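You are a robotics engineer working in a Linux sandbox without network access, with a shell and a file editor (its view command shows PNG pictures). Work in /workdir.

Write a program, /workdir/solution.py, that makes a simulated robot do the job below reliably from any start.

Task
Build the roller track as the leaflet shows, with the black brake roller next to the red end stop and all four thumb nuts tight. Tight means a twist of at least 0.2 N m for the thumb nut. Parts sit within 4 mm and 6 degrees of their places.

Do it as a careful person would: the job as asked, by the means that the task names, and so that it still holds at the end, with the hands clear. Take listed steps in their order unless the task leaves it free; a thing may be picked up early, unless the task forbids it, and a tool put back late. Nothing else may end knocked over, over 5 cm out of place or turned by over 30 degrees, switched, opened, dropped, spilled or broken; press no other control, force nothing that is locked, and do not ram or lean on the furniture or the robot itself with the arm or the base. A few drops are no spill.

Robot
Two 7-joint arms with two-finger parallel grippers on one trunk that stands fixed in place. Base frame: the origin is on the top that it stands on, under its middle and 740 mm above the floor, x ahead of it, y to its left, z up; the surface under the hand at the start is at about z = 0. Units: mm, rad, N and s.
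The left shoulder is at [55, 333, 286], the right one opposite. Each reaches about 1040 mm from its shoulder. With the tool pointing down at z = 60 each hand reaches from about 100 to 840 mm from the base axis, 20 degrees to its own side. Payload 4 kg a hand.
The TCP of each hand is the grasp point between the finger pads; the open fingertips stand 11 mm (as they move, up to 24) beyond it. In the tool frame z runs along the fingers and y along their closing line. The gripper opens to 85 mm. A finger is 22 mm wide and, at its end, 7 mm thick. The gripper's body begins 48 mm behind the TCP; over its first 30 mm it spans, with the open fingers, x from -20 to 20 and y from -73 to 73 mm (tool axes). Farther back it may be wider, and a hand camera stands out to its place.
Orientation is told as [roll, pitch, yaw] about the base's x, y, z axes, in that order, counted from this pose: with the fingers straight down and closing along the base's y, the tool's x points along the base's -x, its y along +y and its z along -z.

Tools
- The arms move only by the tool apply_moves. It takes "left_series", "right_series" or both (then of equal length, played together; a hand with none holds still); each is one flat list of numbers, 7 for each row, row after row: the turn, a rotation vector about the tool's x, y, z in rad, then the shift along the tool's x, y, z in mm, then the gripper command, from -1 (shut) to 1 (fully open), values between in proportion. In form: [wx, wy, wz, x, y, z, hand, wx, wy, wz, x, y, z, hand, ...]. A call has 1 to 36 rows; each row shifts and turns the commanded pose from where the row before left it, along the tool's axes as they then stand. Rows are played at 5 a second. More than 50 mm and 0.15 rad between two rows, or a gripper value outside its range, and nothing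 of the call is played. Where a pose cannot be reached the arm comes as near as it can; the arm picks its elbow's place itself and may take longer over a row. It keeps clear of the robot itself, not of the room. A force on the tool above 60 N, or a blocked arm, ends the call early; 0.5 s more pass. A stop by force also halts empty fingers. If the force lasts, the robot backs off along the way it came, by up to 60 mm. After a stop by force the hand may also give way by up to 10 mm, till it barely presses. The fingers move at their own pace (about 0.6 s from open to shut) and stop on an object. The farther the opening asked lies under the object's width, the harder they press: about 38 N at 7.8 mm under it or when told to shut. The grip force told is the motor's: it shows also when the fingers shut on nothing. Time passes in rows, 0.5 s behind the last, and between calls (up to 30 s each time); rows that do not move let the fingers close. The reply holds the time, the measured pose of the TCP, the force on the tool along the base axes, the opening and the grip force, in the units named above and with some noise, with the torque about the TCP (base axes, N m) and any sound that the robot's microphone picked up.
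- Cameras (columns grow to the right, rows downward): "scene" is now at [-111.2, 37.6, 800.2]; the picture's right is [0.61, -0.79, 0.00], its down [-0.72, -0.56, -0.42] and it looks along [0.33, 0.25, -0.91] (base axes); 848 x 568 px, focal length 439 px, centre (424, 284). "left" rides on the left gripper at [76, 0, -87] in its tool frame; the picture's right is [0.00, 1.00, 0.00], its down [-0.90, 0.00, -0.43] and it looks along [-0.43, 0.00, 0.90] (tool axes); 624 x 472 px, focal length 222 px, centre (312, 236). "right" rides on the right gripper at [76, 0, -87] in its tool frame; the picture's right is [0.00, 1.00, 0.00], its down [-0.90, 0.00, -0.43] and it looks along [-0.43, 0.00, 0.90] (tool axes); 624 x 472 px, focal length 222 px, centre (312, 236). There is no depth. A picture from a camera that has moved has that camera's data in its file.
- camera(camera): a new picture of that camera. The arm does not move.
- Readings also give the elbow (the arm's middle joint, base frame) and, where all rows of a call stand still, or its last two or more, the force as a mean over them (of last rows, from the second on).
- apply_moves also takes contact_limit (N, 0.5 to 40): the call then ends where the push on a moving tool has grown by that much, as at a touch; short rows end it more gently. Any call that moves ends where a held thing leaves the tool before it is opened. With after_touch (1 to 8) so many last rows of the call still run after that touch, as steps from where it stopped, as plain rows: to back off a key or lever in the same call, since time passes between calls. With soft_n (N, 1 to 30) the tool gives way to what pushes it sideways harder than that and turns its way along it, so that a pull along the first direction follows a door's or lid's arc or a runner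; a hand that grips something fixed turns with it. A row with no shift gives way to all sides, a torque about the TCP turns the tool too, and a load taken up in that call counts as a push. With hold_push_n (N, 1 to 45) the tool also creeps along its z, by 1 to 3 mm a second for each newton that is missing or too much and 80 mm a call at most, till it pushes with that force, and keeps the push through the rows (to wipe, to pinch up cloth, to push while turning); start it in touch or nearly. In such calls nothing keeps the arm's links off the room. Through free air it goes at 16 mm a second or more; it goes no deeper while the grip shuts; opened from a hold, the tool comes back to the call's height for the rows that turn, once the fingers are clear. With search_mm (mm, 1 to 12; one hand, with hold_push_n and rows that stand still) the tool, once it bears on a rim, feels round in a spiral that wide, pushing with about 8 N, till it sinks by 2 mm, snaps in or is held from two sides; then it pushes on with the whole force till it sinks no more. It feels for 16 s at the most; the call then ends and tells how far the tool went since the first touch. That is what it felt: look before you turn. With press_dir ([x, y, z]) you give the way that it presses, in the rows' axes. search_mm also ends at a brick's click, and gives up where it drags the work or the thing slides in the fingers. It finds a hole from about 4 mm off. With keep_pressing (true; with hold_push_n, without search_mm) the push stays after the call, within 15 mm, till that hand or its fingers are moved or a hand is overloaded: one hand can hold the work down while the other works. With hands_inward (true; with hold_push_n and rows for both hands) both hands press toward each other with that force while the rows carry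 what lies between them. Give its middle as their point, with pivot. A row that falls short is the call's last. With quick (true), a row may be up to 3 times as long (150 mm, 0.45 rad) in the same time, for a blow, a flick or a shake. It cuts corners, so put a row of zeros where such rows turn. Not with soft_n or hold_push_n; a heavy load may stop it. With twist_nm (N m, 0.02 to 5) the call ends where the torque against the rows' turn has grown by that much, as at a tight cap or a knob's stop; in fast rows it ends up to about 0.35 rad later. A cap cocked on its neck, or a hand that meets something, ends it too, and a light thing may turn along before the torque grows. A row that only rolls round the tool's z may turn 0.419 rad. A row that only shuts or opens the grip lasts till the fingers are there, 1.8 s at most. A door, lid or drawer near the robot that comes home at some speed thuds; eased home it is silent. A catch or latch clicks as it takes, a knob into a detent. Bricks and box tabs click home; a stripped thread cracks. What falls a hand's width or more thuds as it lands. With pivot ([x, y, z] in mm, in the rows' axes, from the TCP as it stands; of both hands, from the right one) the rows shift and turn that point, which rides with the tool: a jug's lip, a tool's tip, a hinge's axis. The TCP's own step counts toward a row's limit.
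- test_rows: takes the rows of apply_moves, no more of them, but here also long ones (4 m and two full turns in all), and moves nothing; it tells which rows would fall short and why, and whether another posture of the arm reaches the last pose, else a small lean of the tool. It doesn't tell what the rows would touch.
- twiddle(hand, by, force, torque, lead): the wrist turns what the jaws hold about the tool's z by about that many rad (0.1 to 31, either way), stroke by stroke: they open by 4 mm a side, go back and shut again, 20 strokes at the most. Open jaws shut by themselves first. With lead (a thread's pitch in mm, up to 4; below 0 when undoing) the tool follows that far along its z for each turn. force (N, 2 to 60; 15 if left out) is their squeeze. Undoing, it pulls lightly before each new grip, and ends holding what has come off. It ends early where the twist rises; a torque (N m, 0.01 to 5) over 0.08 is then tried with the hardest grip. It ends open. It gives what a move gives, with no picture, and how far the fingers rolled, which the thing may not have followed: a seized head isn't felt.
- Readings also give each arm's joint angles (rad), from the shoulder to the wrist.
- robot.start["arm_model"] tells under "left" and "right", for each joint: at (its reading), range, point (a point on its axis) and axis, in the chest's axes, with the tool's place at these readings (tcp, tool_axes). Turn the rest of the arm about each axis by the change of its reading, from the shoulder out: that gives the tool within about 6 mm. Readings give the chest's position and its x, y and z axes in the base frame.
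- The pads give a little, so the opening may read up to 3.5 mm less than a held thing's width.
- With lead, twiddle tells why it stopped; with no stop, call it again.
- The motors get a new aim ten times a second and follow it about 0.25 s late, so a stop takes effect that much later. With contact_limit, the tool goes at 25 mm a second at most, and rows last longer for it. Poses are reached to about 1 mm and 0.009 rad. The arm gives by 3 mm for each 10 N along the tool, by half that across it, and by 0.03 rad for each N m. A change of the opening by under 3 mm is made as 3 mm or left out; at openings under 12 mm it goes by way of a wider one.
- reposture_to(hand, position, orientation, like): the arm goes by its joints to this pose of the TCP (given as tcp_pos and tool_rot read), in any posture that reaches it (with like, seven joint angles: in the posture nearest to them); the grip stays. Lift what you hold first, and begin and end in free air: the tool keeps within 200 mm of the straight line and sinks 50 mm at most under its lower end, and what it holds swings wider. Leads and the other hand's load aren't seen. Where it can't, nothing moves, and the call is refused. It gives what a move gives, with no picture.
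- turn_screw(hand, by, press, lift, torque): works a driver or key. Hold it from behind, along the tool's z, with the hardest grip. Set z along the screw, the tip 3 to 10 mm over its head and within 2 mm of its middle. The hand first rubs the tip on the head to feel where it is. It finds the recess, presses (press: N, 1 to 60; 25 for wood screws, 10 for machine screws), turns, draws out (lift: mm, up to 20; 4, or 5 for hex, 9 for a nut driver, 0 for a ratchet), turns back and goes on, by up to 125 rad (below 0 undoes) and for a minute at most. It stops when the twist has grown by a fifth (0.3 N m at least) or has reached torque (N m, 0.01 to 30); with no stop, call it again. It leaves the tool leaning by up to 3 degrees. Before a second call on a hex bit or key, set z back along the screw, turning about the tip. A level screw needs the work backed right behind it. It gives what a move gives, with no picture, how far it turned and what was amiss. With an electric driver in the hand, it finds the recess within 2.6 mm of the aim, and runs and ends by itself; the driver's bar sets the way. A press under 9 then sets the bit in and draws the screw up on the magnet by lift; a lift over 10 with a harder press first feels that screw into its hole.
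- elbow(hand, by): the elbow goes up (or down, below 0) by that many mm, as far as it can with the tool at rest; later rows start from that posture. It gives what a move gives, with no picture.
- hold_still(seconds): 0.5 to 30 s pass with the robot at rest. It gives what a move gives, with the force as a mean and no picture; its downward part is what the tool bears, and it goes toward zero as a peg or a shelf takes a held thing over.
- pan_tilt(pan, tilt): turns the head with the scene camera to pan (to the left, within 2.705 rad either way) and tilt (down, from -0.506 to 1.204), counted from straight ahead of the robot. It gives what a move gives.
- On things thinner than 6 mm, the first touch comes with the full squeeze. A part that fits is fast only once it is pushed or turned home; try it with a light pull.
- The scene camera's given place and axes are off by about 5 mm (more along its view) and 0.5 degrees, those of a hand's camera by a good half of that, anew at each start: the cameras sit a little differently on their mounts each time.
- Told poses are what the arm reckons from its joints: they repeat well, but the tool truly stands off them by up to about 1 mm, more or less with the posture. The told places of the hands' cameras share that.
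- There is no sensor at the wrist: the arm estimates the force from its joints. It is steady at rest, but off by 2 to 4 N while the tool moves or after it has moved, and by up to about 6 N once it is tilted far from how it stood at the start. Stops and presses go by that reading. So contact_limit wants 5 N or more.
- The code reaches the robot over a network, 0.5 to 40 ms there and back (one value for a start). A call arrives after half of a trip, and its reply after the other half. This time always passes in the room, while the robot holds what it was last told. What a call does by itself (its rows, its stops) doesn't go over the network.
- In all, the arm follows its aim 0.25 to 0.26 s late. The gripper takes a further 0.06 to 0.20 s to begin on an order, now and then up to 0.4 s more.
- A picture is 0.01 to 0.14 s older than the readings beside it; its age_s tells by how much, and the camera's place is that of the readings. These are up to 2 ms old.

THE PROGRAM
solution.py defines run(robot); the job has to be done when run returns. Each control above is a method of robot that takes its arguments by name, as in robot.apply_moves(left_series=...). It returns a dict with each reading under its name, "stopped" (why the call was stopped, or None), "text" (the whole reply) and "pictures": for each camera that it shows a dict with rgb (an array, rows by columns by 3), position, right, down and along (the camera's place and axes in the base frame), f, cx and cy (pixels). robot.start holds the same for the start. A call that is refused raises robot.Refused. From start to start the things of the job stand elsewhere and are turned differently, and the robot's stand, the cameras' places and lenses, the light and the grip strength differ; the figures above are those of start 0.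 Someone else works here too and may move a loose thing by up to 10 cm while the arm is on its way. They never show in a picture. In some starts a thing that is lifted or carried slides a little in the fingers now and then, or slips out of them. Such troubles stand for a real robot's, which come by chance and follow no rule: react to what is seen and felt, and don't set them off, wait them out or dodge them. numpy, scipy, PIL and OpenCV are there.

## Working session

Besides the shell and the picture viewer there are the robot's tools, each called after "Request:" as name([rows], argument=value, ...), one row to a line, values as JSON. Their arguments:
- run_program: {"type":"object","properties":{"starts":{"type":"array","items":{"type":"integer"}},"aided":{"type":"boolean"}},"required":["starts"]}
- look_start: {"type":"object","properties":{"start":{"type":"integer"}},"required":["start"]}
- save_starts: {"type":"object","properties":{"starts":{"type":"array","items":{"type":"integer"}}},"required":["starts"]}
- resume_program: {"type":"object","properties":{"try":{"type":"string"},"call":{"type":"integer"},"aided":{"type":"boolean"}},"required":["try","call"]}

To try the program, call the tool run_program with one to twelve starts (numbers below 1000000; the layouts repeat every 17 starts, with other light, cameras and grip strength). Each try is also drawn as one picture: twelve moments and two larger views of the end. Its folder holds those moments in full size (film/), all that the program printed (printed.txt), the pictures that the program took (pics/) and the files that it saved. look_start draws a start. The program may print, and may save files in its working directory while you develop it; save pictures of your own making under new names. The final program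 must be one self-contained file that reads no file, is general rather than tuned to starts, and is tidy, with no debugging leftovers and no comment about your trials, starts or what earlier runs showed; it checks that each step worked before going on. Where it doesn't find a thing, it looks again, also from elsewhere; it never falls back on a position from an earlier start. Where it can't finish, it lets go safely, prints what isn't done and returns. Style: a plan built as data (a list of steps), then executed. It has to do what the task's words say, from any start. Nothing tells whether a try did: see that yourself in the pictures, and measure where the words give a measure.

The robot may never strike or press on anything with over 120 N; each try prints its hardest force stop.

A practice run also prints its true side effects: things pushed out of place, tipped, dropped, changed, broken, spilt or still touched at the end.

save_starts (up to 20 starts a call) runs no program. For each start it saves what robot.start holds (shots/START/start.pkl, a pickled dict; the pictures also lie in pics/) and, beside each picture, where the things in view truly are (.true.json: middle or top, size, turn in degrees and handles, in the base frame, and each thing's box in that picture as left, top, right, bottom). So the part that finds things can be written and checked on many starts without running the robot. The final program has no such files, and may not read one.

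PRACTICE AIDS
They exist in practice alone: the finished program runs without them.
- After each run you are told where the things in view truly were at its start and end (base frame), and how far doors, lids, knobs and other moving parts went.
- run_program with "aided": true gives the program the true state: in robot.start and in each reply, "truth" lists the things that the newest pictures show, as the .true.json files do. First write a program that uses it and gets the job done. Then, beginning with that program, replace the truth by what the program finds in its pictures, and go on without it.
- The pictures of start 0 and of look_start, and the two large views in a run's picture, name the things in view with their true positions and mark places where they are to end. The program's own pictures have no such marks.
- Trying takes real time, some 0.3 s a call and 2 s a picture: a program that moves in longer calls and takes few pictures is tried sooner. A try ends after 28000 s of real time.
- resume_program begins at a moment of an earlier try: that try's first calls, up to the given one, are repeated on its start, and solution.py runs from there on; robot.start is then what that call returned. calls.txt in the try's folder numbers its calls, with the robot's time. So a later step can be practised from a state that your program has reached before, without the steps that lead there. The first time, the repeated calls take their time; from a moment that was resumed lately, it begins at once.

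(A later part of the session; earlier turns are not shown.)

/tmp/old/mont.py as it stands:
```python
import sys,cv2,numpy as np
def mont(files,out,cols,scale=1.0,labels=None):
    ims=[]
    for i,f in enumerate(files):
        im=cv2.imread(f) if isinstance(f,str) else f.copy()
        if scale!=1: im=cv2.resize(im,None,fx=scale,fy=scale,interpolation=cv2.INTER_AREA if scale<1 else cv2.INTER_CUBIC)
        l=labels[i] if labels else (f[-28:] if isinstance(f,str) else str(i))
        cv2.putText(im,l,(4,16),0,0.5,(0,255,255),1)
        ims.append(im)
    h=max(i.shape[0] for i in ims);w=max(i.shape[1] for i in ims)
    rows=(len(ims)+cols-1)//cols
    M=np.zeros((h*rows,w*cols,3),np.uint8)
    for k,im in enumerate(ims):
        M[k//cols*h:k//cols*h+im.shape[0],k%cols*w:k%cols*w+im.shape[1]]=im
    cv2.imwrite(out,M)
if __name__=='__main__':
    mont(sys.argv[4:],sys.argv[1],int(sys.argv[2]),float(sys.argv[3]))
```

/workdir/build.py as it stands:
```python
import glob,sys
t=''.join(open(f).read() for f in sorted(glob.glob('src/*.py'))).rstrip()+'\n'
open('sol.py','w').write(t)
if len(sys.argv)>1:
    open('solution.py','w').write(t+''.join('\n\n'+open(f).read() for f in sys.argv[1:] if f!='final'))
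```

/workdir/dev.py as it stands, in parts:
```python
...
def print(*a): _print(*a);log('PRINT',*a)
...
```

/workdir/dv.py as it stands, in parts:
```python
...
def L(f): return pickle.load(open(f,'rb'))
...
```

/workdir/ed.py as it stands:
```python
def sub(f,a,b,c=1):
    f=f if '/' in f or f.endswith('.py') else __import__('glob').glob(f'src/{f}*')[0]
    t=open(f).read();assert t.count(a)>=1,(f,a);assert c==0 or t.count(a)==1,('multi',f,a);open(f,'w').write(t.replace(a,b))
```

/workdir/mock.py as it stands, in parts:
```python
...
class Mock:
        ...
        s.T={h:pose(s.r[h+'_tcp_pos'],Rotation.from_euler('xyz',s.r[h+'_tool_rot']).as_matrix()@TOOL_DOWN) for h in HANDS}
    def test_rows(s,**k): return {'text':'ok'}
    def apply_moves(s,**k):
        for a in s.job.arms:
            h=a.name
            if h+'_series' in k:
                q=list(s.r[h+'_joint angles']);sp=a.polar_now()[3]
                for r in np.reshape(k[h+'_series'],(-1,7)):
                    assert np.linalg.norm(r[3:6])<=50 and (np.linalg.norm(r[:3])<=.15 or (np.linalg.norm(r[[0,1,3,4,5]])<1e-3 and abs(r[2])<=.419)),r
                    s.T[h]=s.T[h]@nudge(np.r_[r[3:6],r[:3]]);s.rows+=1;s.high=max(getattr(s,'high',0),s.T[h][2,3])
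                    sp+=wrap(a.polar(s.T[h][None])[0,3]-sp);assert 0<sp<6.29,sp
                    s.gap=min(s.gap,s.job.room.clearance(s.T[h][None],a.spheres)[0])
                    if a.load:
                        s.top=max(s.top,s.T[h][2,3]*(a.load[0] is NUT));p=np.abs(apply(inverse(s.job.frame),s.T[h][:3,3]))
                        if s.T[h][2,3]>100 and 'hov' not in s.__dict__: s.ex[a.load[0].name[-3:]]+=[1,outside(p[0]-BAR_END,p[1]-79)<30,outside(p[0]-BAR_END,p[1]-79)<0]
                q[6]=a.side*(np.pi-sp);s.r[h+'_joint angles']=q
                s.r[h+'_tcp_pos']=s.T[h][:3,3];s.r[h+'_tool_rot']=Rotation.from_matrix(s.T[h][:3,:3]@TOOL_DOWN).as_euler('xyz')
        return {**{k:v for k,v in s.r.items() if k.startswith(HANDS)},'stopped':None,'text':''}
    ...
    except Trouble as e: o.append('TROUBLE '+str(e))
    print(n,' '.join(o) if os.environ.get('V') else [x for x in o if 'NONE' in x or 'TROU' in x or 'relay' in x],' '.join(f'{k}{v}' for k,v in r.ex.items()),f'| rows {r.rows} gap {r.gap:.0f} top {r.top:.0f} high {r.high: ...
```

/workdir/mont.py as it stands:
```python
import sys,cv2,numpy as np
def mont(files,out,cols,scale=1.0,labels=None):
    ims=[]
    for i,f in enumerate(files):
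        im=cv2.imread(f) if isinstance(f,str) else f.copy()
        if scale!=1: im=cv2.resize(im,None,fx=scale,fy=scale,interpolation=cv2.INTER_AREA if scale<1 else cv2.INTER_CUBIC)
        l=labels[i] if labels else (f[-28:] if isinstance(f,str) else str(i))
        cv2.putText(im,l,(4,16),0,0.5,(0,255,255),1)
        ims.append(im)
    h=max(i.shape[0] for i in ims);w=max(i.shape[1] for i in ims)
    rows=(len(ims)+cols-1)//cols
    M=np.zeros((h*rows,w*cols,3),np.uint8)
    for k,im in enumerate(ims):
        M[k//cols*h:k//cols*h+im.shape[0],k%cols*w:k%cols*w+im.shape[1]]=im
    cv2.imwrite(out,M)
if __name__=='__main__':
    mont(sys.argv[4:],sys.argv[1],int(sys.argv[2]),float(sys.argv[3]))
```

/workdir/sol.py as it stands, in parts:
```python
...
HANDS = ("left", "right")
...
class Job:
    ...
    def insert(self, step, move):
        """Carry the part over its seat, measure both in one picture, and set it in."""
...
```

View /workdir/runs/068_start1048/pics/000_left.png

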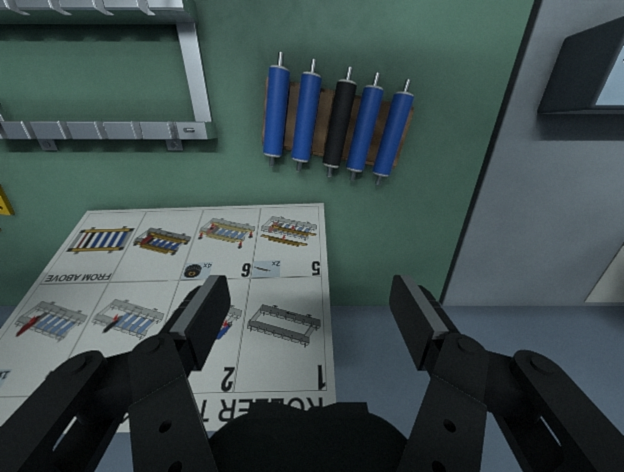

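```bash
cd /workdir && cat > t41.py <<'E'
from dv import *
rows=[]
for n in sorted(map(int,os.listdir('shots'))):
    s=L(f'shots/{n}/start.pkl')
    rows.append((n%17,n,s))
for l,n,s in sorted(rows,key=lambda r:r[:2]):
    print(l,n,*[f"| {np.round(s[h+'_tcp_pos']).astype(int)} {np.round(s[h+'_joint angles'],1)}" for h in HANDS])
E
python3 t41.py; python3 -c "
import pickle
s=pickle.load(open('shots/1048/start.pkl','rb'))
print(s['arm_model']['left'])"
```

```text
0 0 | [206 781 297] [-1.1  0.4  0.3  1.4 -0.1  1.4 -1.8] | [376   5 360] [ 0.9  0.4  0.1  1.3 -0.   1.5  2.4]
0 102 | [209 782 270] [-1.   0.4  0.3  1.4 -0.1  1.3 -1.8] | [373  43 289] [ 0.9  0.4 -0.   1.3  0.   1.4  2.3]
0 119 | [ 62 677 334] [-1.5  0.1  0.1  1.7 -0.   1.4 -1.6] | [451  90 290] [ 0.9  0.7  0.1  1.  -0.1  1.5  2.4]
0 136 | [ 62 677 366] [-1.5  0.1  0.1  1.6 -0.   1.5 -1.6] | [374  41 299] [ 0.9  0.4 -0.   1.3  0.   1.4  2.3]
0 153 | [205 781 274] [-1.1  0.4  0.2  1.4 -0.1  1.3 -1.8] | [376  20 302] [ 0.9  0.4  0.1  1.4 -0.   1.4  2.3]
1 1 | [459  20 370] [ 0.6  0.5 -0.2  1.   0.1  1.6  2.4] | [ 425 -416  364] [ 0.6  0.2  1.   1.5 -0.2  1.5 -2.7]
1 103 | [459 -18 371] [ 0.6  0.6 -0.2  0.9  0.1  1.7  2.4] | [ 476 -538  264] [-0.   0.4  0.6  1.5 -0.3  1.3 -2.4]
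1 120 | [460 -18 371] [ 0.6  0.6 -0.2  0.9  0.1  1.7  2.4] | [ 451 -397  370] [ 0.6  0.3  1.1  1.5 -0.3  1.6 -2.7]
1 137 | [544  14 312] [ 0.5  0.7 -0.3  0.9  0.2  1.6  2.5] | [ 408 -360  306] [ 2.  -0.7  1.3  1.8  0.7  1.6  2.4]
1 154 | [459  24 370] [ 0.6  0.5 -0.2  1.   0.1  1.6  2.4] | [ 446 -476  286] [ 0.2  0.3  0.8  1.6 -0.2  1.3 -2.5]
2 2 | [361 562 371] [-0.4  0.2  0.3  1.5 -0.1  1.5 -2.4] | [376  18 320] [ 0.9  0.4  0.1  1.3 -0.   1.4  2.3]
2 104 | [417 565 353] [-0.2  0.3  0.5  1.4 -0.1  1.5 -2.4] | [373  53 263] [ 0.9  0.5  0.   1.4 -0.   1.3  2.3]
2 121 | [422 590 302] [-0.4  0.3  0.4  1.5 -0.1  1.3 -2.4] | [370  67 241] [ 0.9  0.5 -0.   1.4  0.   1.2  2.2]
2 138 | [426 535 360] [-0.1  0.3  0.5  1.4 -0.1  1.5 -2.5] | [375  32 292] [ 0.9  0.4  0.1  1.4 -0.   1.4  2.3]
2 155 | [439 611 306] [-0.4  0.4  0.4  1.4 -0.2  1.4 -2.4] | [375  31 278] [ 0.9  0.4  0.   1.4 -0.   1.3  2.3]
3 3 | [420 345 363] [-1.   0.6 -1.7  1.5  0.6  1.7  2.5] | [369 -69 353] [ 0.5  0.2 -0.2  1.5  0.   1.5  2.4]
3 105 | [449 307 321] [-0.8  0.5 -1.4  1.6  0.5  1.5  2.5] | [374 -35 299] [ 0.7  0.3 -0.1  1.5  0.   1.3  2.4]
3 122 | [465 420 269] [ 0.5  0.4  1.1  1.7 -0.4  1.3 -2.5] | [374 -35 357] [ 0.7  0.3 -0.   1.4  0.   1.5  2.4]
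3 139 | [420 345 320] [-1.   0.6 -1.6  1.7  0.6  1.5  2.6] | [375 -30 324] [ 0.7  0.3 -0.1  1.4  0.   1.4  2.4]
3 156 | [479 336 347] [ 0.8  0.4  1.2  1.5 -0.4  1.5 -2.7] | [453 -77 371] [ 0.3  0.4 -0.4  1.2  0.1  1.6  2.5]
4 4 | [168 663 312] [-0.8  0.1  0.5  1.7 -0.1  1.3 -1.8] | [372  59 341] [ 1.   0.4  0.1  1.2 -0.   1.5  2.3]
4 106 | [168 662 356] [-0.9  0.1  0.4  1.6 -0.   1.4 -1.8] | [375  22 330] [ 0.9  0.4  0.   1.3 -0.   1.5  2.3]
4 123 | [208 782 282] [-1.   0.4  0.4  1.4 -0.2  1.3 -1.7] | [376  24 302] [ 0.9  0.4  0.1  1.4 -0.   1.4  2.3]
4 140 | [169 662 333] [-1.   0.1  0.3  1.7 -0.   1.4 -1.8] | [373  50 240] [ 0.9  0.5 -0.   1.4  0.   1.2  2.3]
4 157 | [208 782 282] [-1.   0.4  0.4  1.4 -0.2  1.3 -1.7] | [372  53 289] [0.9 0.5 0.  1.3 0.  1.4 2.3]
5 5 | [ 62 676 311] [-1.5  0.1  0.1  1.7 -0.   1.3 -1.6] | [375  24 333] [ 0.9  0.4  0.1  1.3 -0.   1.5  2.3]
5 107 | [435 532 358] [ 0.   0.3  0.7  1.4 -0.2  1.5 -2.4] | [451  84 299] [ 0.8  0.7  0.   1.  -0.   1.5  2.3]
5 124 | [409 476 367] [ 0.2  0.2  0.8  1.5 -0.1  1.5 -2.6] | [372  58 325] [ 0.9  0.5  0.   1.2 -0.   1.5  2.3]
5 141 | [415 540 302] [-0.1  0.3  0.6  1.6 -0.2  1.3 -2.4] | [452  84 310] [ 0.8  0.7  0.   0.9 -0.   1.6  2.3]
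5 158 | [ 62 676 344] [-1.5  0.1  0.1  1.7 -0.   1.4 -1.6] | [376   2 345] [ 0.8  0.4 -0.   1.3  0.   1.5  2.3]
6 6 | [ 64 801 282] [-1.4  0.4  0.2  1.4 -0.1  1.3 -1.5] | [376  21 310] [ 0.9  0.4  0.   1.3 -0.   1.4  2.3]
6 108 | [441 539 280] [-0.   0.4  0.7  1.6 -0.2  1.3 -2.4] | [375  37 325] [ 0.9  0.4  0.   1.3 -0.   1.5  2.3]
6 125 | [463 606 300] [-0.3  0.5  0.5  1.3 -0.2  1.4 -2.4] | [370  70 361] [ 0.9  0.5  0.   1.1 -0.   1.6  2.2]
6 142 | [471 486 282] [ 0.1  0.4  0.7  1.5 -0.3  1.3 -2.5] | [373  51 343] [ 0.9  0.4  0.1  1.2 -0.   1.5  2.3]
6 159 | [498 570 274] [-0.1  0.5  0.6  1.4 -0.3  1.4 -2.4] | [376  13 274] [ 0.8  0.4 -0.   1.5  0.   1.3  2.3]
7 7 | [371 469 340] [-0.   0.1  0.4  1.7 -0.   1.4 -2.7] | [376  21 297] [ 0.9  0.4  0.1  1.4 -0.   1.4  2.3]
7 109 | [397 485 346] [ 0.1  0.2  0.6  1.6 -0.1  1.4 -2.6] | [371  62 241] [ 0.9  0.5 -0.   1.4  0.   1.2  2.2]
7 126 | [404 480 299] [ 0.2  0.2  0.7  1.7 -0.1  1.3 -2.6] | [374  38 362] [ 0.9  0.4 -0.   1.2  0.   1.6  2.3]
7 143 | [411 472 354] [ 0.3  0.2  0.8  1.6 -0.1  1.5 -2.6] | [371  64 272] [ 0.9  0.5  0.   1.3 -0.   1.3  2.2]
7 160 | [451 577 301] [-0.2  0.4  0.5  1.4 -0.2  1.4 -2.4] | [372  55 281] [ 0.9  0.5  0.   1.3 -0.   1.3  2.3]
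8 8 | [341 526 370] [-0.4  0.1  0.3  1.6 -0.   1.5 -2.5] | [372  52 346] [ 0.9  0.4  0.1  1.2 -0.   1.5  2.3]
8 110 | [451 552 347] [-0.1  0.4  0.6  1.3 -0.2  1.5 -2.4] | [372  57 349] [ 0.9  0.4  0.1  1.1 -0.   1.6  2.3]
8 127 | [428 526 368] [-0.1  0.3  0.6  1.4 -0.1  1.5 -2.5] | [374  33 263] [ 0.8  0.4 -0.   1.4  0.   1.3  2.3]
8 144 | [411 548 273] [-0.2  0.3  0.5  1.6 -0.2  1.2 -2.4] | [376  22 327] [ 0.8  0.4  0.   1.3 -0.   1.4  2.3]
8 161 | [374 508 343] [-0.1  0.1  0.5  1.6 -0.1  1.4 -2.6] | [375  24 279] [ 0.8  0.4 -0.   1.4  0.   1.3  2.3]
9 9 | [501 448 273] [ 0.4  0.5  1.   1.5 -0.4  1.4 -2.5] | [454 -71 261] [ 0.3  0.5 -0.4  1.5  0.2  1.3  2.4]
9 111 | [472 412 354] [ 0.6  0.5  1.3  1.4 -0.4  1.6 -2.5] | [376  -3 273] [ 0.8  0.4 -0.   1.5  0.   1.3  2.3]
9 128 | [521 460 278] [ 0.3  0.6  1.   1.4 -0.5  1.4 -2.5] | [376 -26 321] [ 0.7  0.3 -0.1  1.4  0.   1.4  2.4]
9 145 | [499 436 330] [ 0.3  0.4  0.7  1.4 -0.3  1.5 -2.7] | [376 -18 370] [ 0.7  0.3 -0.   1.3  0.   1.5  2.4]
10 10 | [468 470 310] [ 0.4  0.4  1.1  1.5 -0.4  1.4 -2.4] | [376 -24 293] [ 0.7  0.3 -0.1  1.5  0.   1.3  2.4]
10 112 | [500 432 291] [ 0.4  0.4  0.9  1.5 -0.4  1.4 -2.6] | [376 -13 312] [ 0.8  0.3 -0.   1.4  0.   1.4  2.3]
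10 129 | [417 349 330] [-1.1  0.6 -1.6  1.6  0.6  1.5  2.5] | [376  -7 314] [ 0.8  0.3 -0.   1.4  0.   1.4  2.3]
10 146 | [452 411 321] [ 0.2  0.2  0.5  1.6 -0.1  1.4 -2.8] | [374 -47 310] [ 0.6  0.3 -0.1  1.5  0.   1.3  2.4]
11 11 | [421 480 318] [ 0.5  0.3  1.2  1.6 -0.3  1.4 -2.4] | [376 -18 352] [ 0.8  0.3  0.   1.3 -0.   1.5  2.4]
11 113 | [489 393 346] [ 0.6  0.4  1.1  1.4 -0.4  1.5 -2.6] | [376  -4 269] [ 0.8  0.4 -0.1  1.5  0.   1.3  2.3]
11 130 | [425 461 273] [ 0.2  0.3  0.7  1.7 -0.2  1.2 -2.6] | [376  -8 320] [ 0.8  0.3  0.   1.4 -0.   1.4  2.4]
11 147 | [358 288 368] [ 1.9 -0.4  1.2  1.7  0.4  1.6  2.5] | [376  11 341] [ 0.9  0.4  0.1  1.3 -0.   1.5  2.3]
11 1048 | [448 386 299] [ 2.1 -0.8  1.4  1.7  0.8  1.6  2.5] | [375 -26 366] [ 0.8  0.3  0.   1.3 -0.   1.5  2.4]
12 12 | [ 62 677 351] [-1.5  0.1  0.1  1.6 -0.   1.4 -1.6] | [376  21 296] [ 0.8  0.4 -0.   1.4  0.   1.4  2.3]
12 114 | [482 504 301] [ 0.1  0.4  0.7  1.4 -0.3  1.4 -2.5] | [376  23 296] [ 0.9  0.4  0.1  1.4 -0.   1.4  2.3]
12 131 | [432 453 358] [ 0.4  0.3  1.   1.5 -0.2  1.5 -2.6] | [374  47 276] [ 0.9  0.5  0.   1.4 -0.   1.3  2.3]
12 148 | [436 614 270] [-0.4  0.4  0.3  1.5 -0.1  1.3 -2.4] | [372  56 313] [ 0.9  0.5 -0.   1.2  0.   1.4  2.3]
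13 13 | [468 276 320] [-0.6  0.4 -1.1  1.5  0.4  1.4  2.6] | [450 -94 285] [ 0.2  0.4 -0.5  1.5  0.2  1.3  2.4]
13 115 | [480 372 288] [ 0.7  0.5  1.3  1.6 -0.5  1.4 -2.5] | [ 440 -134  304] [ 0.   0.4 -0.7  1.5  0.2  1.4  2.4]
13 132 | [434 327 320] [-0.9  0.6 -1.5  1.6  0.6  1.5  2.5] | [374 -45 321] [ 0.6  0.3 -0.2  1.5  0.1  1.4  2.4]
13 149 | [407 214 300] [-0.6  0.4 -1.3  1.7  0.4  1.3  2.4] | [ 449 -100  298] [ 0.2  0.4 -0.5  1.4  0.2  1.4  2.4]
14 14 | [459 -33 370] [ 0.7  0.6  0.   0.9 -0.   1.7  2.4] | [ 439 -611  288] [-0.4  0.4  0.4  1.4 -0.2  1.3 -2.4]
14 116 | [370 -68 370] [ 0.9  0.5  0.   1.  -0.   1.6  2.2] | [ 394 -483  311] [ 0.3  0.2  0.9  1.7 -0.1  1.3 -2.5]
14 133 | [455 -67 371] [ 0.8  0.6  0.   0.8 -0.   1.8  2.4] | [ 489 -572  266] [-0.1  0.5  0.6  1.4 -0.3  1.3 -2.4]
14 150 | [454 -70 370] [ 0.8  0.6  0.   0.7 -0.   1.8  2.4] | [ 457 -511  276] [ 0.1  0.4  0.7  1.6 -0.3  1.3 -2.5]
15 15 | [455 -70 370] [ 0.8  0.6  0.   0.7 -0.   1.8  2.4] | [ 413 -446  325] [ 0.6  0.2  1.1  1.7 -0.2  1.4 -2.6]
15 117 | [452 -81 367] [ 0.8  0.7  0.   0.7 -0.   1.8  2.3] | [ 459 -629  296] [-0.4  0.5  0.4  1.3 -0.2  1.4 -2.3]
15 134 | [537 -86 284] [ 0.7  0.9  0.1  0.6 -0.1  1.7  2.5] | [ 484 -522  332] [ 0.1  0.4  0.8  1.3 -0.3  1.5 -2.4]
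15 151 | [536 -91 273] [ 0.8  0.9  0.1  0.6 -0.1  1.7  2.5] | [ 446 -606  270] [-0.4  0.4  0.4  1.4 -0.2  1.3 -2.4]
16 16 | [420 187 357] [-0.   0.2 -0.5  1.5  0.1  1.5  2.7] | [ 426 -173  323] [-0.2  0.3 -0.8  1.5  0.2  1.4  2.5]
16 118 | [366  87 352] [ 0.4  0.2 -0.3  1.5  0.1  1.5  2.4] | [ 496 -221  300] [-0.4  0.5 -1.   1.4  0.4  1.4  2.5]
16 135 | [364  97 359] [ 0.4  0.2 -0.3  1.5  0.1  1.5  2.4] | [ 481 -253  305] [-0.6  0.6 -1.3  1.5  0.6  1.5  2.4]
16 152 | [438 141 321] [ 0.1  0.3 -0.6  1.5  0.2  1.4  2.5] | [ 425 -175  301] [-0.2  0.3 -0.8  1.6  0.2  1.3  2.5]
{'at': [2.05373, -0.79482, 1.38981, 1.66819, 0.78069, 1.62979, 2.46109], 'range': [[-3.05433, 3.05433], [-2.19911, 2.19911], [-3.05433, 3.05433], [0.03491, 2.53073], [-3.05433, 3.05433], [-2.04204, 2.04204], [-3.05433, 3.05433]], 'point': [[60.0, 330.0, -128.3], [64.8, 327.5, 0.0], [140.1, 457.5, 147.4], [206.8, 587.2, 299.2], [365.6, 453.1, 316.1], [447.8, 386.5, 322.5], [447.8, 386.3, 155.0]], 'axis': [[0.0, 0.0, -1.0], [0.8856, -0.4644, 0.0], [0.3315, 0.6321, 0.7004], [0.4794, 0.5265, -0.7021], [0.7765, -0.6273, 0.0598], [0.6284, 0.7779, 0.0006], [0.001, -0.0001, -1.0]], 'slides': [False, False, False, False, False, False, False], 'tcp': [448.0, 386.3, 13.0], 'tool_axes': [[-1.0, -0.001, -0.001], [-0.001, 1.0, -0.0001], [0.001, -0.0001, -1.0]]}
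```

```bash
cd /workdir && cat > /tmp/e1.py <<'E'
import sys; sys.path.insert(0,'/workdir')
from ed import sub
sub('60','''        start[2] += rise * bool(poses)
''','''        start[2] += rise * bool(poses)
        start[3] = np.clip(start[3], SPIN_MARGIN, 2 * np.pi - SPIN_MARGIN)    # a wrist near its end rolls back first
''')
sub('50','''# ---------------------------------------------------------------- arms

''','''# ---------------------------------------------------------------- arms

SPIN_MARGIN = 0.2    # rad that the hand's yaw keeps off the arm's bearing, where the wrist ends


''')
sub('50','(np.pi - 0.2 - np.abs(spin - np.pi))','(np.pi - SPIN_MARGIN - np.abs(spin - np.pi))')
E
python3 /tmp/e1.py && python3 build.py && sed -i 's/assert 0<sp<6.29,sp/assert 0<sp<6.29 or s.rows<6,sp/; s/{r.high:.0f}/{getattr(r,"high",0):.0f}/' mock.py && sed -i "s/f'| rows {r.rows} gap {r.gap:.0f} top {r.top:.0f} high {getattr(r,\"high\",0):.0f}/f'| rows {r.rows} gap {r.gap:.0f} top {r.top:.0f} high {getattr(r,\"high\",0):.0f}/" mock.py && sed -i 's/    def test_rows(s,\*\*k)/    def reposture_to(s,hand,position,orientation,like):\n        s.T[hand]=pose(position,Rotation.from_euler("xyz",orientation).as_matrix()@TOOL_DOWN);s.r[hand+"_joint angles"]=like;s.r[hand+"_tcp_pos"]=np.array(position);s.r[hand+"_tool_rot"]=orientation;s.rep=1\n        return {**{k:v for k,v in s.r.items() if k.startswith(HANDS)},"stopped":None,"text":""}\n    def test_rows(s,**k)/' mock.py && V=1 python3 mock.py 1048 147 137 113
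```

```text
1048 calr100/100/100/96 call100/98/100/96 trL trL trL trL brL enL guL guL thL-0.2 [r4.8] thR-0.4(2.3) [r4.8] thL-0.4(2.3) [l2.2] thL+0.4 [l2.3] ler[58 31 22] top[10  4  3] ail[31 20 11] nut[56 16 11] | rows 719 gap 28 top 116 high 395 2s
147 calr100/100/100/96 call100/98/100/96 trL trL trL trL brL enL guL guL thL-0.2 [r4.8] thR-0.4(2.3) [r4.8] thL-0.2(2.3) [l2.2] thL-0.4 [l2.3] ler[59 31 23] top[10  4  3] ail[31 20 12] nut[60 16 11] | rows 708 gap 29 top 116 high 395 2s
137 calr98/100/100/96 call100/100/100/96 trL trL-0.2 trR-0.2(2.6) trR-0.2(2.1) brR enR guR guR thR [r4.8] thR-0.2 [r4.8] thR-0.4 [l2.2] th missing [l2.2] ler[63 33 29] top[10  4  3] ail[35 19 14] nut[67 12  7] | rows 746 gap 28 top 116 high 395 3s
113 calr100/100/100/96 call96/100/97/100 trL trL trL trL brL enL guL guL thL-0.2 [r4.8] thR-0.4(2.3) [r4.8] thL-0.4(2.3) [l2.2] thL+0.4 [l2.3] ler[59 32 23] top[10  4  3] ail[31 20 12] nut[54 16 11] | rows 707 gap 29 top 116 high 345 2s
```

Request:
save_starts(starts=[2000,2001,2002,2003,2004,2005,2006,2007,2008,2009,2010,2011,2012,2013,2014,2015,2016,2017,2018,2019])

```text
shots/2000: start.pkl, pics/000_scene.true.json, pics/000_right.true.json, pics/000_left.true.json
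shots/2001: start.pkl, pics/000_scene.true.json, pics/000_right.true.json, pics/000_left.true.json
shots/2002: start.pkl, pics/000_scene.true.json, pics/000_right.true.json, pics/000_left.true.json
shots/2003: start.pkl, pics/000_scene.true.json, pics/000_right.true.json, pics/000_left.true.json
shots/2004: start.pkl, pics/000_scene.true.json, pics/000_right.true.json, pics/000_left.true.json
shots/2005: start.pkl, pics/000_scene.true.json, pics/000_right.true.json, pics/000_left.true.json
shots/2006: start.pkl, pics/000_scene.true.json, pics/000_right.true.json, pics/000_left.true.json
shots/2007: start.pkl, pics/000_scene.true.json, pics/000_right.true.json, pics/000_left.true.json
shots/2008: start.pkl, pics/000_scene.true.json, pics/000_right.true.json, pics/000_left.true.json
shots/2009: start.pkl, pics/000_scene.true.json, pics/000_right.true.json, pics/000_left.true.json
shots/2010: start.pkl, pics/000_scene.true.json, pics/000_right.true.json, pics/000_left.true.json
shots/2011: start.pkl, pics/000_scene.true.json, pics/000_right.true.json, pics/000_left.true.json
shots/2012: start.pkl, pics/000_scene.true.json, pics/000_right.true.json, pics/000_left.true.json
shots/2013: start.pkl, pics/000_scene.true.json, pics/000_right.true.json, pics/000_left.true.json
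shots/2014: start.pkl, pics/000_scene.true.json, pics/000_right.true.json, pics/000_left.true.json
shots/2015: start.pkl, pics/000_scene.true.json, pics/000_right.true.json, pics/000_left.true.json
shots/2016: start.pkl, pics/000_scene.true.json, pics/000_right.true.json, pics/000_left.true.json
shots/2017: start.pkl, pics/000_scene.true.json, pics/000_right.true.json, pics/000_left.true.json
shots/2018: start.pkl, pics/000_scene.true.json, pics/000_right.true.json, pics/000_left.true.json
shots/2019: start.pkl, pics/000_scene.true.json, pics/000_right.true.json, pics/000_left.true.json
```

```bash
cd /workdir; cat fv.py; df -h /workdir | tail -1
```

```text
"""offline views of a final (unrecorded) run"""
from dv import *
def PIC(run,n,h='*'):
    f=glob.glob(f'{run}/pics/{n:03d}_{h}.png')[0];h=f[:-4].split('_')[-1]
    c=json.load(open(f[:-4]+'.json'));c['rgb']=cv2.imread(f)[...,::-1];return h,c
def FV(run,n,width=36,mounts=None,h='*'):
    h,c=PIC(run,n,h)
    if h=='scene': return View(c)
    R=Rotation.from_matrix(np.stack([c[k] for k in('right','down','along')],1)).as_matrix()
    T=pose(c['position'],R)@inverse(MOUNT)
    return View(c,T[:3,3],width,mounts[h] if mounts else MOUNT)
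def FJOB(run):
    n=int(run.split('start')[1])%17
    class R: start=L(f'shots/{n}/start.pkl')
    J=Job(R);J.survey(None)
    ns=sorted(int(os.path.basename(f).split('_')[0]) for f in glob.glob(run+'/pics/*.png'))[3:11]
    views={h:[FV(run,k,85) for k in ns if PIC(run,k)[0]==h] for h in HANDS};J.mounts={}
    frame,doubt=J.frame,20.
    for arm in sorted(J.arms,key=lambda arm:np.linalg.norm(arm.shoulder-frame[:3,3])):
        e,m,sh=max([calibrate(views[arm.name],frame@flat_pose(s,0,0),doubt) for s in((0,-9,9,-18,18) if doubt>1 else(0,))],key=lambda r:r[2])
        J.mounts[arm.name]=arm.mount=MOUNT@e;frame,doubt=levelled(m),.7
    J.frame=frame;return J
def upto(J,k): J.fitted={s:J.frame@flat_pose(*s.seat) for s in PLAN[:k] if s.action=='fit'}
def verbose_seated(J,step,view):
    part=step.part
    hidden=J.built({RAIL:(*ROLLERS,STOP,NUT),NUT:()}.get(part,(RAIL,)))
    seat=raised(J.frame@flat_pose(*step.seat),-min(J.turned[step.seat],THREAD)/(2*np.pi)) if part is NUT else J.seat_in(view,step,[])
    rock=0.04 if view.beside else 0.004
    a,s=fit(view,part.model,seat,[1,0.7,2,0.001,rock,0.003],(4,3,2),hidden)
    b,o=fit(view,part.model,seat,[3,2,3,0.001,rock if part in(RAIL,NUT) else .04,0.02],hidden=hidden)
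    return f'{s:.2f} {p6(inverse(seat)@a)} fill {filling(view,part,a,hidden):.2f} | {o:.2f} {p6(inverse(seat)@b)} -> {J.seated(step,view) is not None}'
/dev/vda        252G  6.8G   75G   9% /
```

Request:
save_starts(starts=[2020,2021,2022,2023,2024,2025,2026,2027,2028,2029,2030,2031,2032,2033,2034,2035,2036,2037,2038,2039])

```text
shots/2020: start.pkl, pics/000_scene.true.json, pics/000_right.true.json, pics/000_left.true.json
shots/2021: start.pkl, pics/000_scene.true.json, pics/000_right.true.json, pics/000_left.true.json
shots/2022: start.pkl, pics/000_scene.true.json, pics/000_right.true.json, pics/000_left.true.json
shots/2023: start.pkl, pics/000_scene.true.json, pics/000_right.true.json, pics/000_left.true.json
shots/2024: start.pkl, pics/000_scene.true.json, pics/000_right.true.json, pics/000_left.true.json
shots/2025: start.pkl, pics/000_scene.true.json, pics/000_right.true.json, pics/000_left.true.json
shots/2026: start.pkl, pics/000_scene.true.json, pics/000_right.true.json, pics/000_left.true.json
shots/2027: start.pkl, pics/000_scene.true.json, pics/000_right.true.json, pics/000_left.true.json
shots/2028: start.pkl, pics/000_scene.true.json, pics/000_right.true.json, pics/000_left.true.json
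shots/2029: start.pkl, pics/000_scene.true.json, pics/000_right.true.json, pics/000_left.true.json
shots/2030: start.pkl, pics/000_scene.true.json, pics/000_right.true.json, pics/000_left.true.json
shots/2031: start.pkl, pics/000_scene.true.json, pics/000_right.true.json, pics/000_left.true.json
shots/2032: start.pkl, pics/000_scene.true.json, pics/000_right.true.json, pics/000_left.true.json
shots/2033: start.pkl, pics/000_scene.true.json, pics/000_right.true.json, pics/000_left.true.json
shots/2034: start.pkl, pics/000_scene.true.json, pics/000_right.true.json, pics/000_left.true.json
shots/2035: start.pkl, pics/000_scene.true.json, pics/000_right.true.json, pics/000_left.true.json
shots/2036: start.pkl, pics/000_scene.true.json, pics/000_right.true.json, pics/000_left.true.json
shots/2037: start.pkl, pics/000_scene.true.json, pics/000_right.true.json, pics/000_left.true.json
shots/2038: start.pkl, pics/000_scene.true.json, pics/000_right.true.json, pics/000_left.true.json
shots/2039: start.pkl, pics/000_scene.true.json, pics/000_right.true.json, pics/000_left.true.json
```

Request:
save_starts(starts=[2040,2041,2042,2043,2044,2045,2046,2047,2048,2049,2050,2051,2052,2053,2054,2055,2056,2057,2058,2059])

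```text
shots/2040: start.pkl, pics/000_scene.true.json, pics/000_right.true.json, pics/000_left.true.json
shots/2041: start.pkl, pics/000_scene.true.json, pics/000_right.true.json, pics/000_left.true.json
shots/2042: start.pkl, pics/000_scene.true.json, pics/000_right.true.json, pics/000_left.true.json
shots/2043: start.pkl, pics/000_scene.true.json, pics/000_right.true.json, pics/000_left.true.json
shots/2044: start.pkl, pics/000_scene.true.json, pics/000_right.true.json, pics/000_left.true.json
shots/2045: start.pkl, pics/000_scene.true.json, pics/000_right.true.json, pics/000_left.true.json
shots/2046: start.pkl, pics/000_scene.true.json, pics/000_right.true.json, pics/000_left.true.json
shots/2047: start.pkl, pics/000_scene.true.json, pics/000_right.true.json, pics/000_left.true.json
shots/2048: start.pkl, pics/000_scene.true.json, pics/000_right.true.json, pics/000_left.true.json
shots/2049: start.pkl, pics/000_scene.true.json, pics/000_right.true.json, pics/000_left.true.json
shots/2050: start.pkl, pics/000_scene.true.json, pics/000_right.true.json, pics/000_left.true.json
shots/2051: start.pkl, pics/000_scene.true.json, pics/000_right.true.json, pics/000_left.true.json
shots/2052: start.pkl, pics/000_scene.true.json, pics/000_right.true.json, pics/000_left.true.json
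shots/2053: start.pkl, pics/000_scene.true.json, pics/000_right.true.json, pics/000_left.true.json
shots/2054: start.pkl, pics/000_scene.true.json, pics/000_right.true.json, pics/000_left.true.json
shots/2055: start.pkl, pics/000_scene.true.json, pics/000_right.true.json, pics/000_left.true.json
shots/2056: start.pkl, pics/000_scene.true.json, pics/000_right.true.json, pics/000_left.true.json
shots/2057: start.pkl, pics/000_scene.true.json, pics/000_right.true.json, pics/000_left.true.json
shots/2058: start.pkl, pics/000_scene.true.json, pics/000_right.true.json, pics/000_left.true.json
shots/2059: start.pkl, pics/000_scene.true.json, pics/000_right.true.json, pics/000_left.true.json
```

Request:
save_starts(starts=[2060,2061,2062,2063,2064,2065,2066,2067,2068,2069,2070,2071,2072,2073,2074,2075,2076,2077,2078,2079])

```text
shots/2060: start.pkl, pics/000_scene.true.json, pics/000_right.true.json, pics/000_left.true.json
shots/2061: start.pkl, pics/000_scene.true.json, pics/000_right.true.json, pics/000_left.true.json
shots/2062: start.pkl, pics/000_scene.true.json, pics/000_right.true.json, pics/000_left.true.json
shots/2063: start.pkl, pics/000_scene.true.json, pics/000_right.true.json, pics/000_left.true.json
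shots/2064: start.pkl, pics/000_scene.true.json, pics/000_right.true.json, pics/000_left.true.json
shots/2065: start.pkl, pics/000_scene.true.json, pics/000_right.true.json, pics/000_left.true.json
shots/2066: start.pkl, pics/000_scene.true.json, pics/000_right.true.json, pics/000_left.true.json
shots/2067: start.pkl, pics/000_scene.true.json, pics/000_right.true.json, pics/000_left.true.json
shots/2068: start.pkl, pics/000_scene.true.json, pics/000_right.true.json, pics/000_left.true.json
shots/2069: start.pkl, pics/000_scene.true.json, pics/000_right.true.json, pics/000_left.true.json
shots/2070: start.pkl, pics/000_scene.true.json, pics/000_right.true.json, pics/000_left.true.json
shots/2071: start.pkl, pics/000_scene.true.json, pics/000_right.true.json, pics/000_left.true.json
shots/2072: start.pkl, pics/000_scene.true.json, pics/000_right.true.json, pics/000_left.true.json
shots/2073: start.pkl, pics/000_scene.true.json, pics/000_right.true.json, pics/000_left.true.json
shots/2074: start.pkl, pics/000_scene.true.json, pics/000_right.true.json, pics/000_left.true.json
shots/2075: start.pkl, pics/000_scene.true.json, pics/000_right.true.json, pics/000_left.true.json
shots/2076: start.pkl, pics/000_scene.true.json, pics/000_right.true.json, pics/000_left.true.json
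shots/2077: start.pkl, pics/000_scene.true.json, pics/000_right.true.json, pics/000_left.true.json
shots/2078: start.pkl, pics/000_scene.true.json, pics/000_right.true.json, pics/000_left.true.json
shots/2079: start.pkl, pics/000_scene.true.json, pics/000_right.true.json, pics/000_left.true.json
```

Request:
save_starts(starts=[2080,2081,2082,2083,2084,2085,2086,2087,2088,2089,2090,2091,2092,2093,2094,2095,2096,2097,2098,2099])

```text
shots/2080: start.pkl, pics/000_scene.true.json, pics/000_right.true.json, pics/000_left.true.json
shots/2081: start.pkl, pics/000_scene.true.json, pics/000_right.true.json, pics/000_left.true.json
shots/2082: start.pkl, pics/000_scene.true.json, pics/000_right.true.json, pics/000_left.true.json
shots/2083: start.pkl, pics/000_scene.true.json, pics/000_right.true.json, pics/000_left.true.json
shots/2084: start.pkl, pics/000_scene.true.json, pics/000_right.true.json, pics/000_left.true.json
shots/2085: start.pkl, pics/000_scene.true.json, pics/000_right.true.json, pics/000_left.true.json
shots/2086: start.pkl, pics/000_scene.true.json, pics/000_right.true.json, pics/000_left.true.json
shots/2087: start.pkl, pics/000_scene.true.json, pics/000_right.true.json, pics/000_left.true.json
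shots/2088: start.pkl, pics/000_scene.true.json, pics/000_right.true.json, pics/000_left.true.json
shots/2089: start.pkl, pics/000_scene.true.json, pics/000_right.true.json, pics/000_left.true.json
shots/2090: start.pkl, pics/000_scene.true.json, pics/000_right.true.json, pics/000_left.true.json
shots/2091: start.pkl, pics/000_scene.true.json, pics/000_right.true.json, pics/000_left.true.json
shots/2092: start.pkl, pics/000_scene.true.json, pics/000_right.true.json, pics/000_left.true.json
shots/2093: start.pkl, pics/000_scene.true.json, pics/000_right.true.json, pics/000_left.true.json
shots/2094: start.pkl, pics/000_scene.true.json, pics/000_right.true.json, pics/000_left.true.json
shots/2095: start.pkl, pics/000_scene.true.json, pics/000_right.true.json, pics/000_left.true.json
shots/2096: start.pkl, pics/000_scene.true.json, pics/000_right.true.json, pics/000_left.true.json
shots/2097: start.pkl, pics/000_scene.true.json, pics/000_right.true.json, pics/000_left.true.json
shots/2098: start.pkl, pics/000_scene.true.json, pics/000_right.true.json, pics/000_left.true.json
shots/2099: start.pkl, pics/000_scene.true.json, pics/000_right.true.json, pics/000_left.true.json
```

Request:
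save_starts(starts=[2100,2101,2102,2103,2104,2105,2106,2107,2108,2109,2110,2111,2112,2113,2114,2115,2116,2117,2118,2119])

```text
shots/2100: start.pkl, pics/000_scene.true.json, pics/000_right.true.json, pics/000_left.true.json
shots/2101: start.pkl, pics/000_scene.true.json, pics/000_right.true.json, pics/000_left.true.json
shots/2102: start.pkl, pics/000_scene.true.json, pics/000_right.true.json, pics/000_left.true.json
shots/2103: start.pkl, pics/000_scene.true.json, pics/000_right.true.json, pics/000_left.true.json
shots/2104: start.pkl, pics/000_scene.true.json, pics/000_right.true.json, pics/000_left.true.json
shots/2105: start.pkl, pics/000_scene.true.json, pics/000_right.true.json, pics/000_left.true.json
shots/2106: start.pkl, pics/000_scene.true.json, pics/000_right.true.json, pics/000_left.true.json
shots/2107: start.pkl, pics/000_scene.true.json, pics/000_right.true.json, pics/000_left.true.json
shots/2108: start.pkl, pics/000_scene.true.json, pics/000_right.true.json, pics/000_left.true.json
shots/2109: start.pkl, pics/000_scene.true.json, pics/000_right.true.json, pics/000_left.true.json
shots/2110: start.pkl, pics/000_scene.true.json, pics/000_right.true.json, pics/000_left.true.json
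shots/2111: start.pkl, pics/000_scene.true.json, pics/000_right.true.json, pics/000_left.true.json
shots/2112: start.pkl, pics/000_scene.true.json, pics/000_right.true.json, pics/000_left.true.json
shots/2113: start.pkl, pics/000_scene.true.json, pics/000_right.true.json, pics/000_left.true.json
shots/2114: start.pkl, pics/000_scene.true.json, pics/000_right.true.json, pics/000_left.true.json
shots/2115: start.pkl, pics/000_scene.true.json, pics/000_right.true.json, pics/000_left.true.json
shots/2116: start.pkl, pics/000_scene.true.json, pics/000_right.true.json, pics/000_left.true.json
shots/2117: start.pkl, pics/000_scene.true.json, pics/000_right.true.json, pics/000_left.true.json
shots/2118: start.pkl, pics/000_scene.true.json, pics/000_right.true.json, pics/000_left.true.json
shots/2119: start.pkl, pics/000_scene.true.json, pics/000_right.true.json, pics/000_left.true.json
```

Request:
save_starts(starts=[2120,2121,2122,2123,2124,2125,2126,2127,2128,2129,2130,2131,2132,2133,2134,2135,2136,2137,2138,2139])

```text
shots/2120: start.pkl, pics/000_scene.true.json, pics/000_right.true.json, pics/000_left.true.json
shots/2121: start.pkl, pics/000_scene.true.json, pics/000_right.true.json, pics/000_left.true.json
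shots/2122: start.pkl, pics/000_scene.true.json, pics/000_right.true.json, pics/000_left.true.json
shots/2123: start.pkl, pics/000_scene.true.json, pics/000_right.true.json, pics/000_left.true.json
shots/2124: start.pkl, pics/000_scene.true.json, pics/000_right.true.json, pics/000_left.true.json
shots/2125: start.pkl, pics/000_scene.true.json, pics/000_right.true.json, pics/000_left.true.json
shots/2126: start.pkl, pics/000_scene.true.json, pics/000_right.true.json, pics/000_left.true.json
shots/2127: start.pkl, pics/000_scene.true.json, pics/000_right.true.json, pics/000_left.true.json
shots/2128: start.pkl, pics/000_scene.true.json, pics/000_right.true.json, pics/000_left.true.json
shots/2129: start.pkl, pics/000_scene.true.json, pics/000_right.true.json, pics/000_left.true.json
shots/2130: start.pkl, pics/000_scene.true.json, pics/000_right.true.json, pics/000_left.true.json
shots/2131: start.pkl, pics/000_scene.true.json, pics/000_right.true.json, pics/000_left.true.json
shots/2132: start.pkl, pics/000_scene.true.json, pics/000_right.true.json, pics/000_left.true.json
shots/2133: start.pkl, pics/000_scene.true.json, pics/000_right.true.json, pics/000_left.true.json
shots/2134: start.pkl, pics/000_scene.true.json, pics/000_right.true.json, pics/000_left.true.json
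shots/2135: start.pkl, pics/000_scene.true.json, pics/000_right.true.json, pics/000_left.true.json
shots/2136: start.pkl, pics/000_scene.true.json, pics/000_right.true.json, pics/000_left.true.json
shots/2137: start.pkl, pics/000_scene.true.json, pics/000_right.true.json, pics/000_left.true.json
shots/2138: start.pkl, pics/000_scene.true.json, pics/000_right.true.json, pics/000_left.true.json
shots/2139: start.pkl, pics/000_scene.true.json, pics/000_right.true.json, pics/000_left.true.json
```

```bash
cd /workdir; for r in 1044 1046; do echo $r; ls runs/068_start$r/pics/*.png | xargs -n1 basename | tr '\n' ' '; echo; done; cat mont.py
```

```text
1044
000_left.png 000_right.png 000_scene.png 004_right.png 006_right.png 009_right.png 011_right.png 020_left.png 022_left.png 025_left.png 027_left.png 031_left.png 037_left.png 040_left.png 046_left.png 049_left.png 055_left.png 057_left.png 066_left.png 069_left.png 076_left.png 079_left.png 086_left.png 089_left.png 099_left.png 101_left.png 109_left.png 113_left.png 118_left.png 121_left.png 129_left.png 130_scene.png 133_left.png 140_left.png 142_left.png 149_left.png 152_left.png 159_left.png 161_left.png 173_left.png 176_left.png 180_left.png 182_left.png 186_left.png 188_left.png 194_left.png 198_left.png 207_left.png 209_left.png 213_left.png 215_left.png 222_left.png 224_left.png 236_left.png 238_left.png 243_left.png 248_left.png 250_left.png 258_left.png 355_left.png 359_left.png 366_left.png 369_left.png 371_left.png 377_left.png 379_left.png 384_left.png 435_left.png 438_left.png 440_left.png 446_left.png 448_left.png 456_left.png 458_left.png 536_left.png 539_left.png 541_left.png 545_left.png 547_left.png 554_left.png 556_left.png 561_left.png 642_left.png 644_left.png 646_left.png 
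1046
000_left.png 000_right.png 000_scene.png 004_right.png 006_right.png 009_right.png 011_right.png 015_left.png 018_left.png 020_left.png 023_left.png 029_right.png 034_right.png 037_right.png 043_right.png 048_left.png 054_left.png 056_left.png 065_left.png 068_left.png 074_left.png 077_left.png 086_left.png 090_left.png 098_left.png 100_left.png 109_left.png 112_left.png 118_left.png 120_left.png 129_left.png 130_scene.png 133_left.png 139_left.png 142_left.png 148_left.png 152_left.png 160_left.png 163_left.png 173_left.png 186_left.png 197_left.png 202_left.png 205_left.png 208_left.png 210_left.png 216_left.png 219_left.png 227_left.png 229_left.png 231_scene.png 234_left.png 236_left.png 239_left.png 242_left.png 245_left.png 251_left.png 253_left.png 261_left.png 263_left.png 267_left.png 272_left.png 274_left.png 280_left.png 284_right.png 334_right.png 337_right.png 343_right.png 345_right.png 354_right.png 356_right.png 426_right.png 427_scene.png 429_right.png 431_right.png 433_right.png 436_right.png 442_right.png 444_right.png 452_right.png 455_right.png 532_right.png 536_left.png 542_left.png 544_left.png 553_left.png 555_left.png 629_left.png 632_left.png 634_left.png 636_left.png 
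import sys,cv2,numpy as np
def mont(files,out,cols,scale=1.0,labels=None):
    ims=[]
    for i,f in enumerate(files):
        im=cv2.imread(f) if isinstance(f,str) else f.copy()
        if scale!=1: im=cv2.resize(im,None,fx=scale,fy=scale,interpolation=cv2.INTER_AREA if scale<1 else cv2.INTER_CUBIC)
        l=labels[i] if labels else (f[-28:] if isinstance(f,str) else str(i))
        cv2.putText(im,l,(4,16),0,0.5,(0,255,255),1)
        ims.append(im)
    h=max(i.shape[0] for i in ims);w=max(i.shape[1] for i in ims)
    rows=(len(ims)+cols-1)//cols
    M=np.zeros((h*rows,w*cols,3),np.uint8)
    for k,im in enumerate(ims):
        M[k//cols*h:k//cols*h+im.shape[0],k%cols*w:k%cols*w+im.shape[1]]=im
    cv2.imwrite(out,M)
if __name__=='__main__':
    mont(sys.argv[4:],sys.argv[1],int(sys.argv[2]),float(sys.argv[3]))
```

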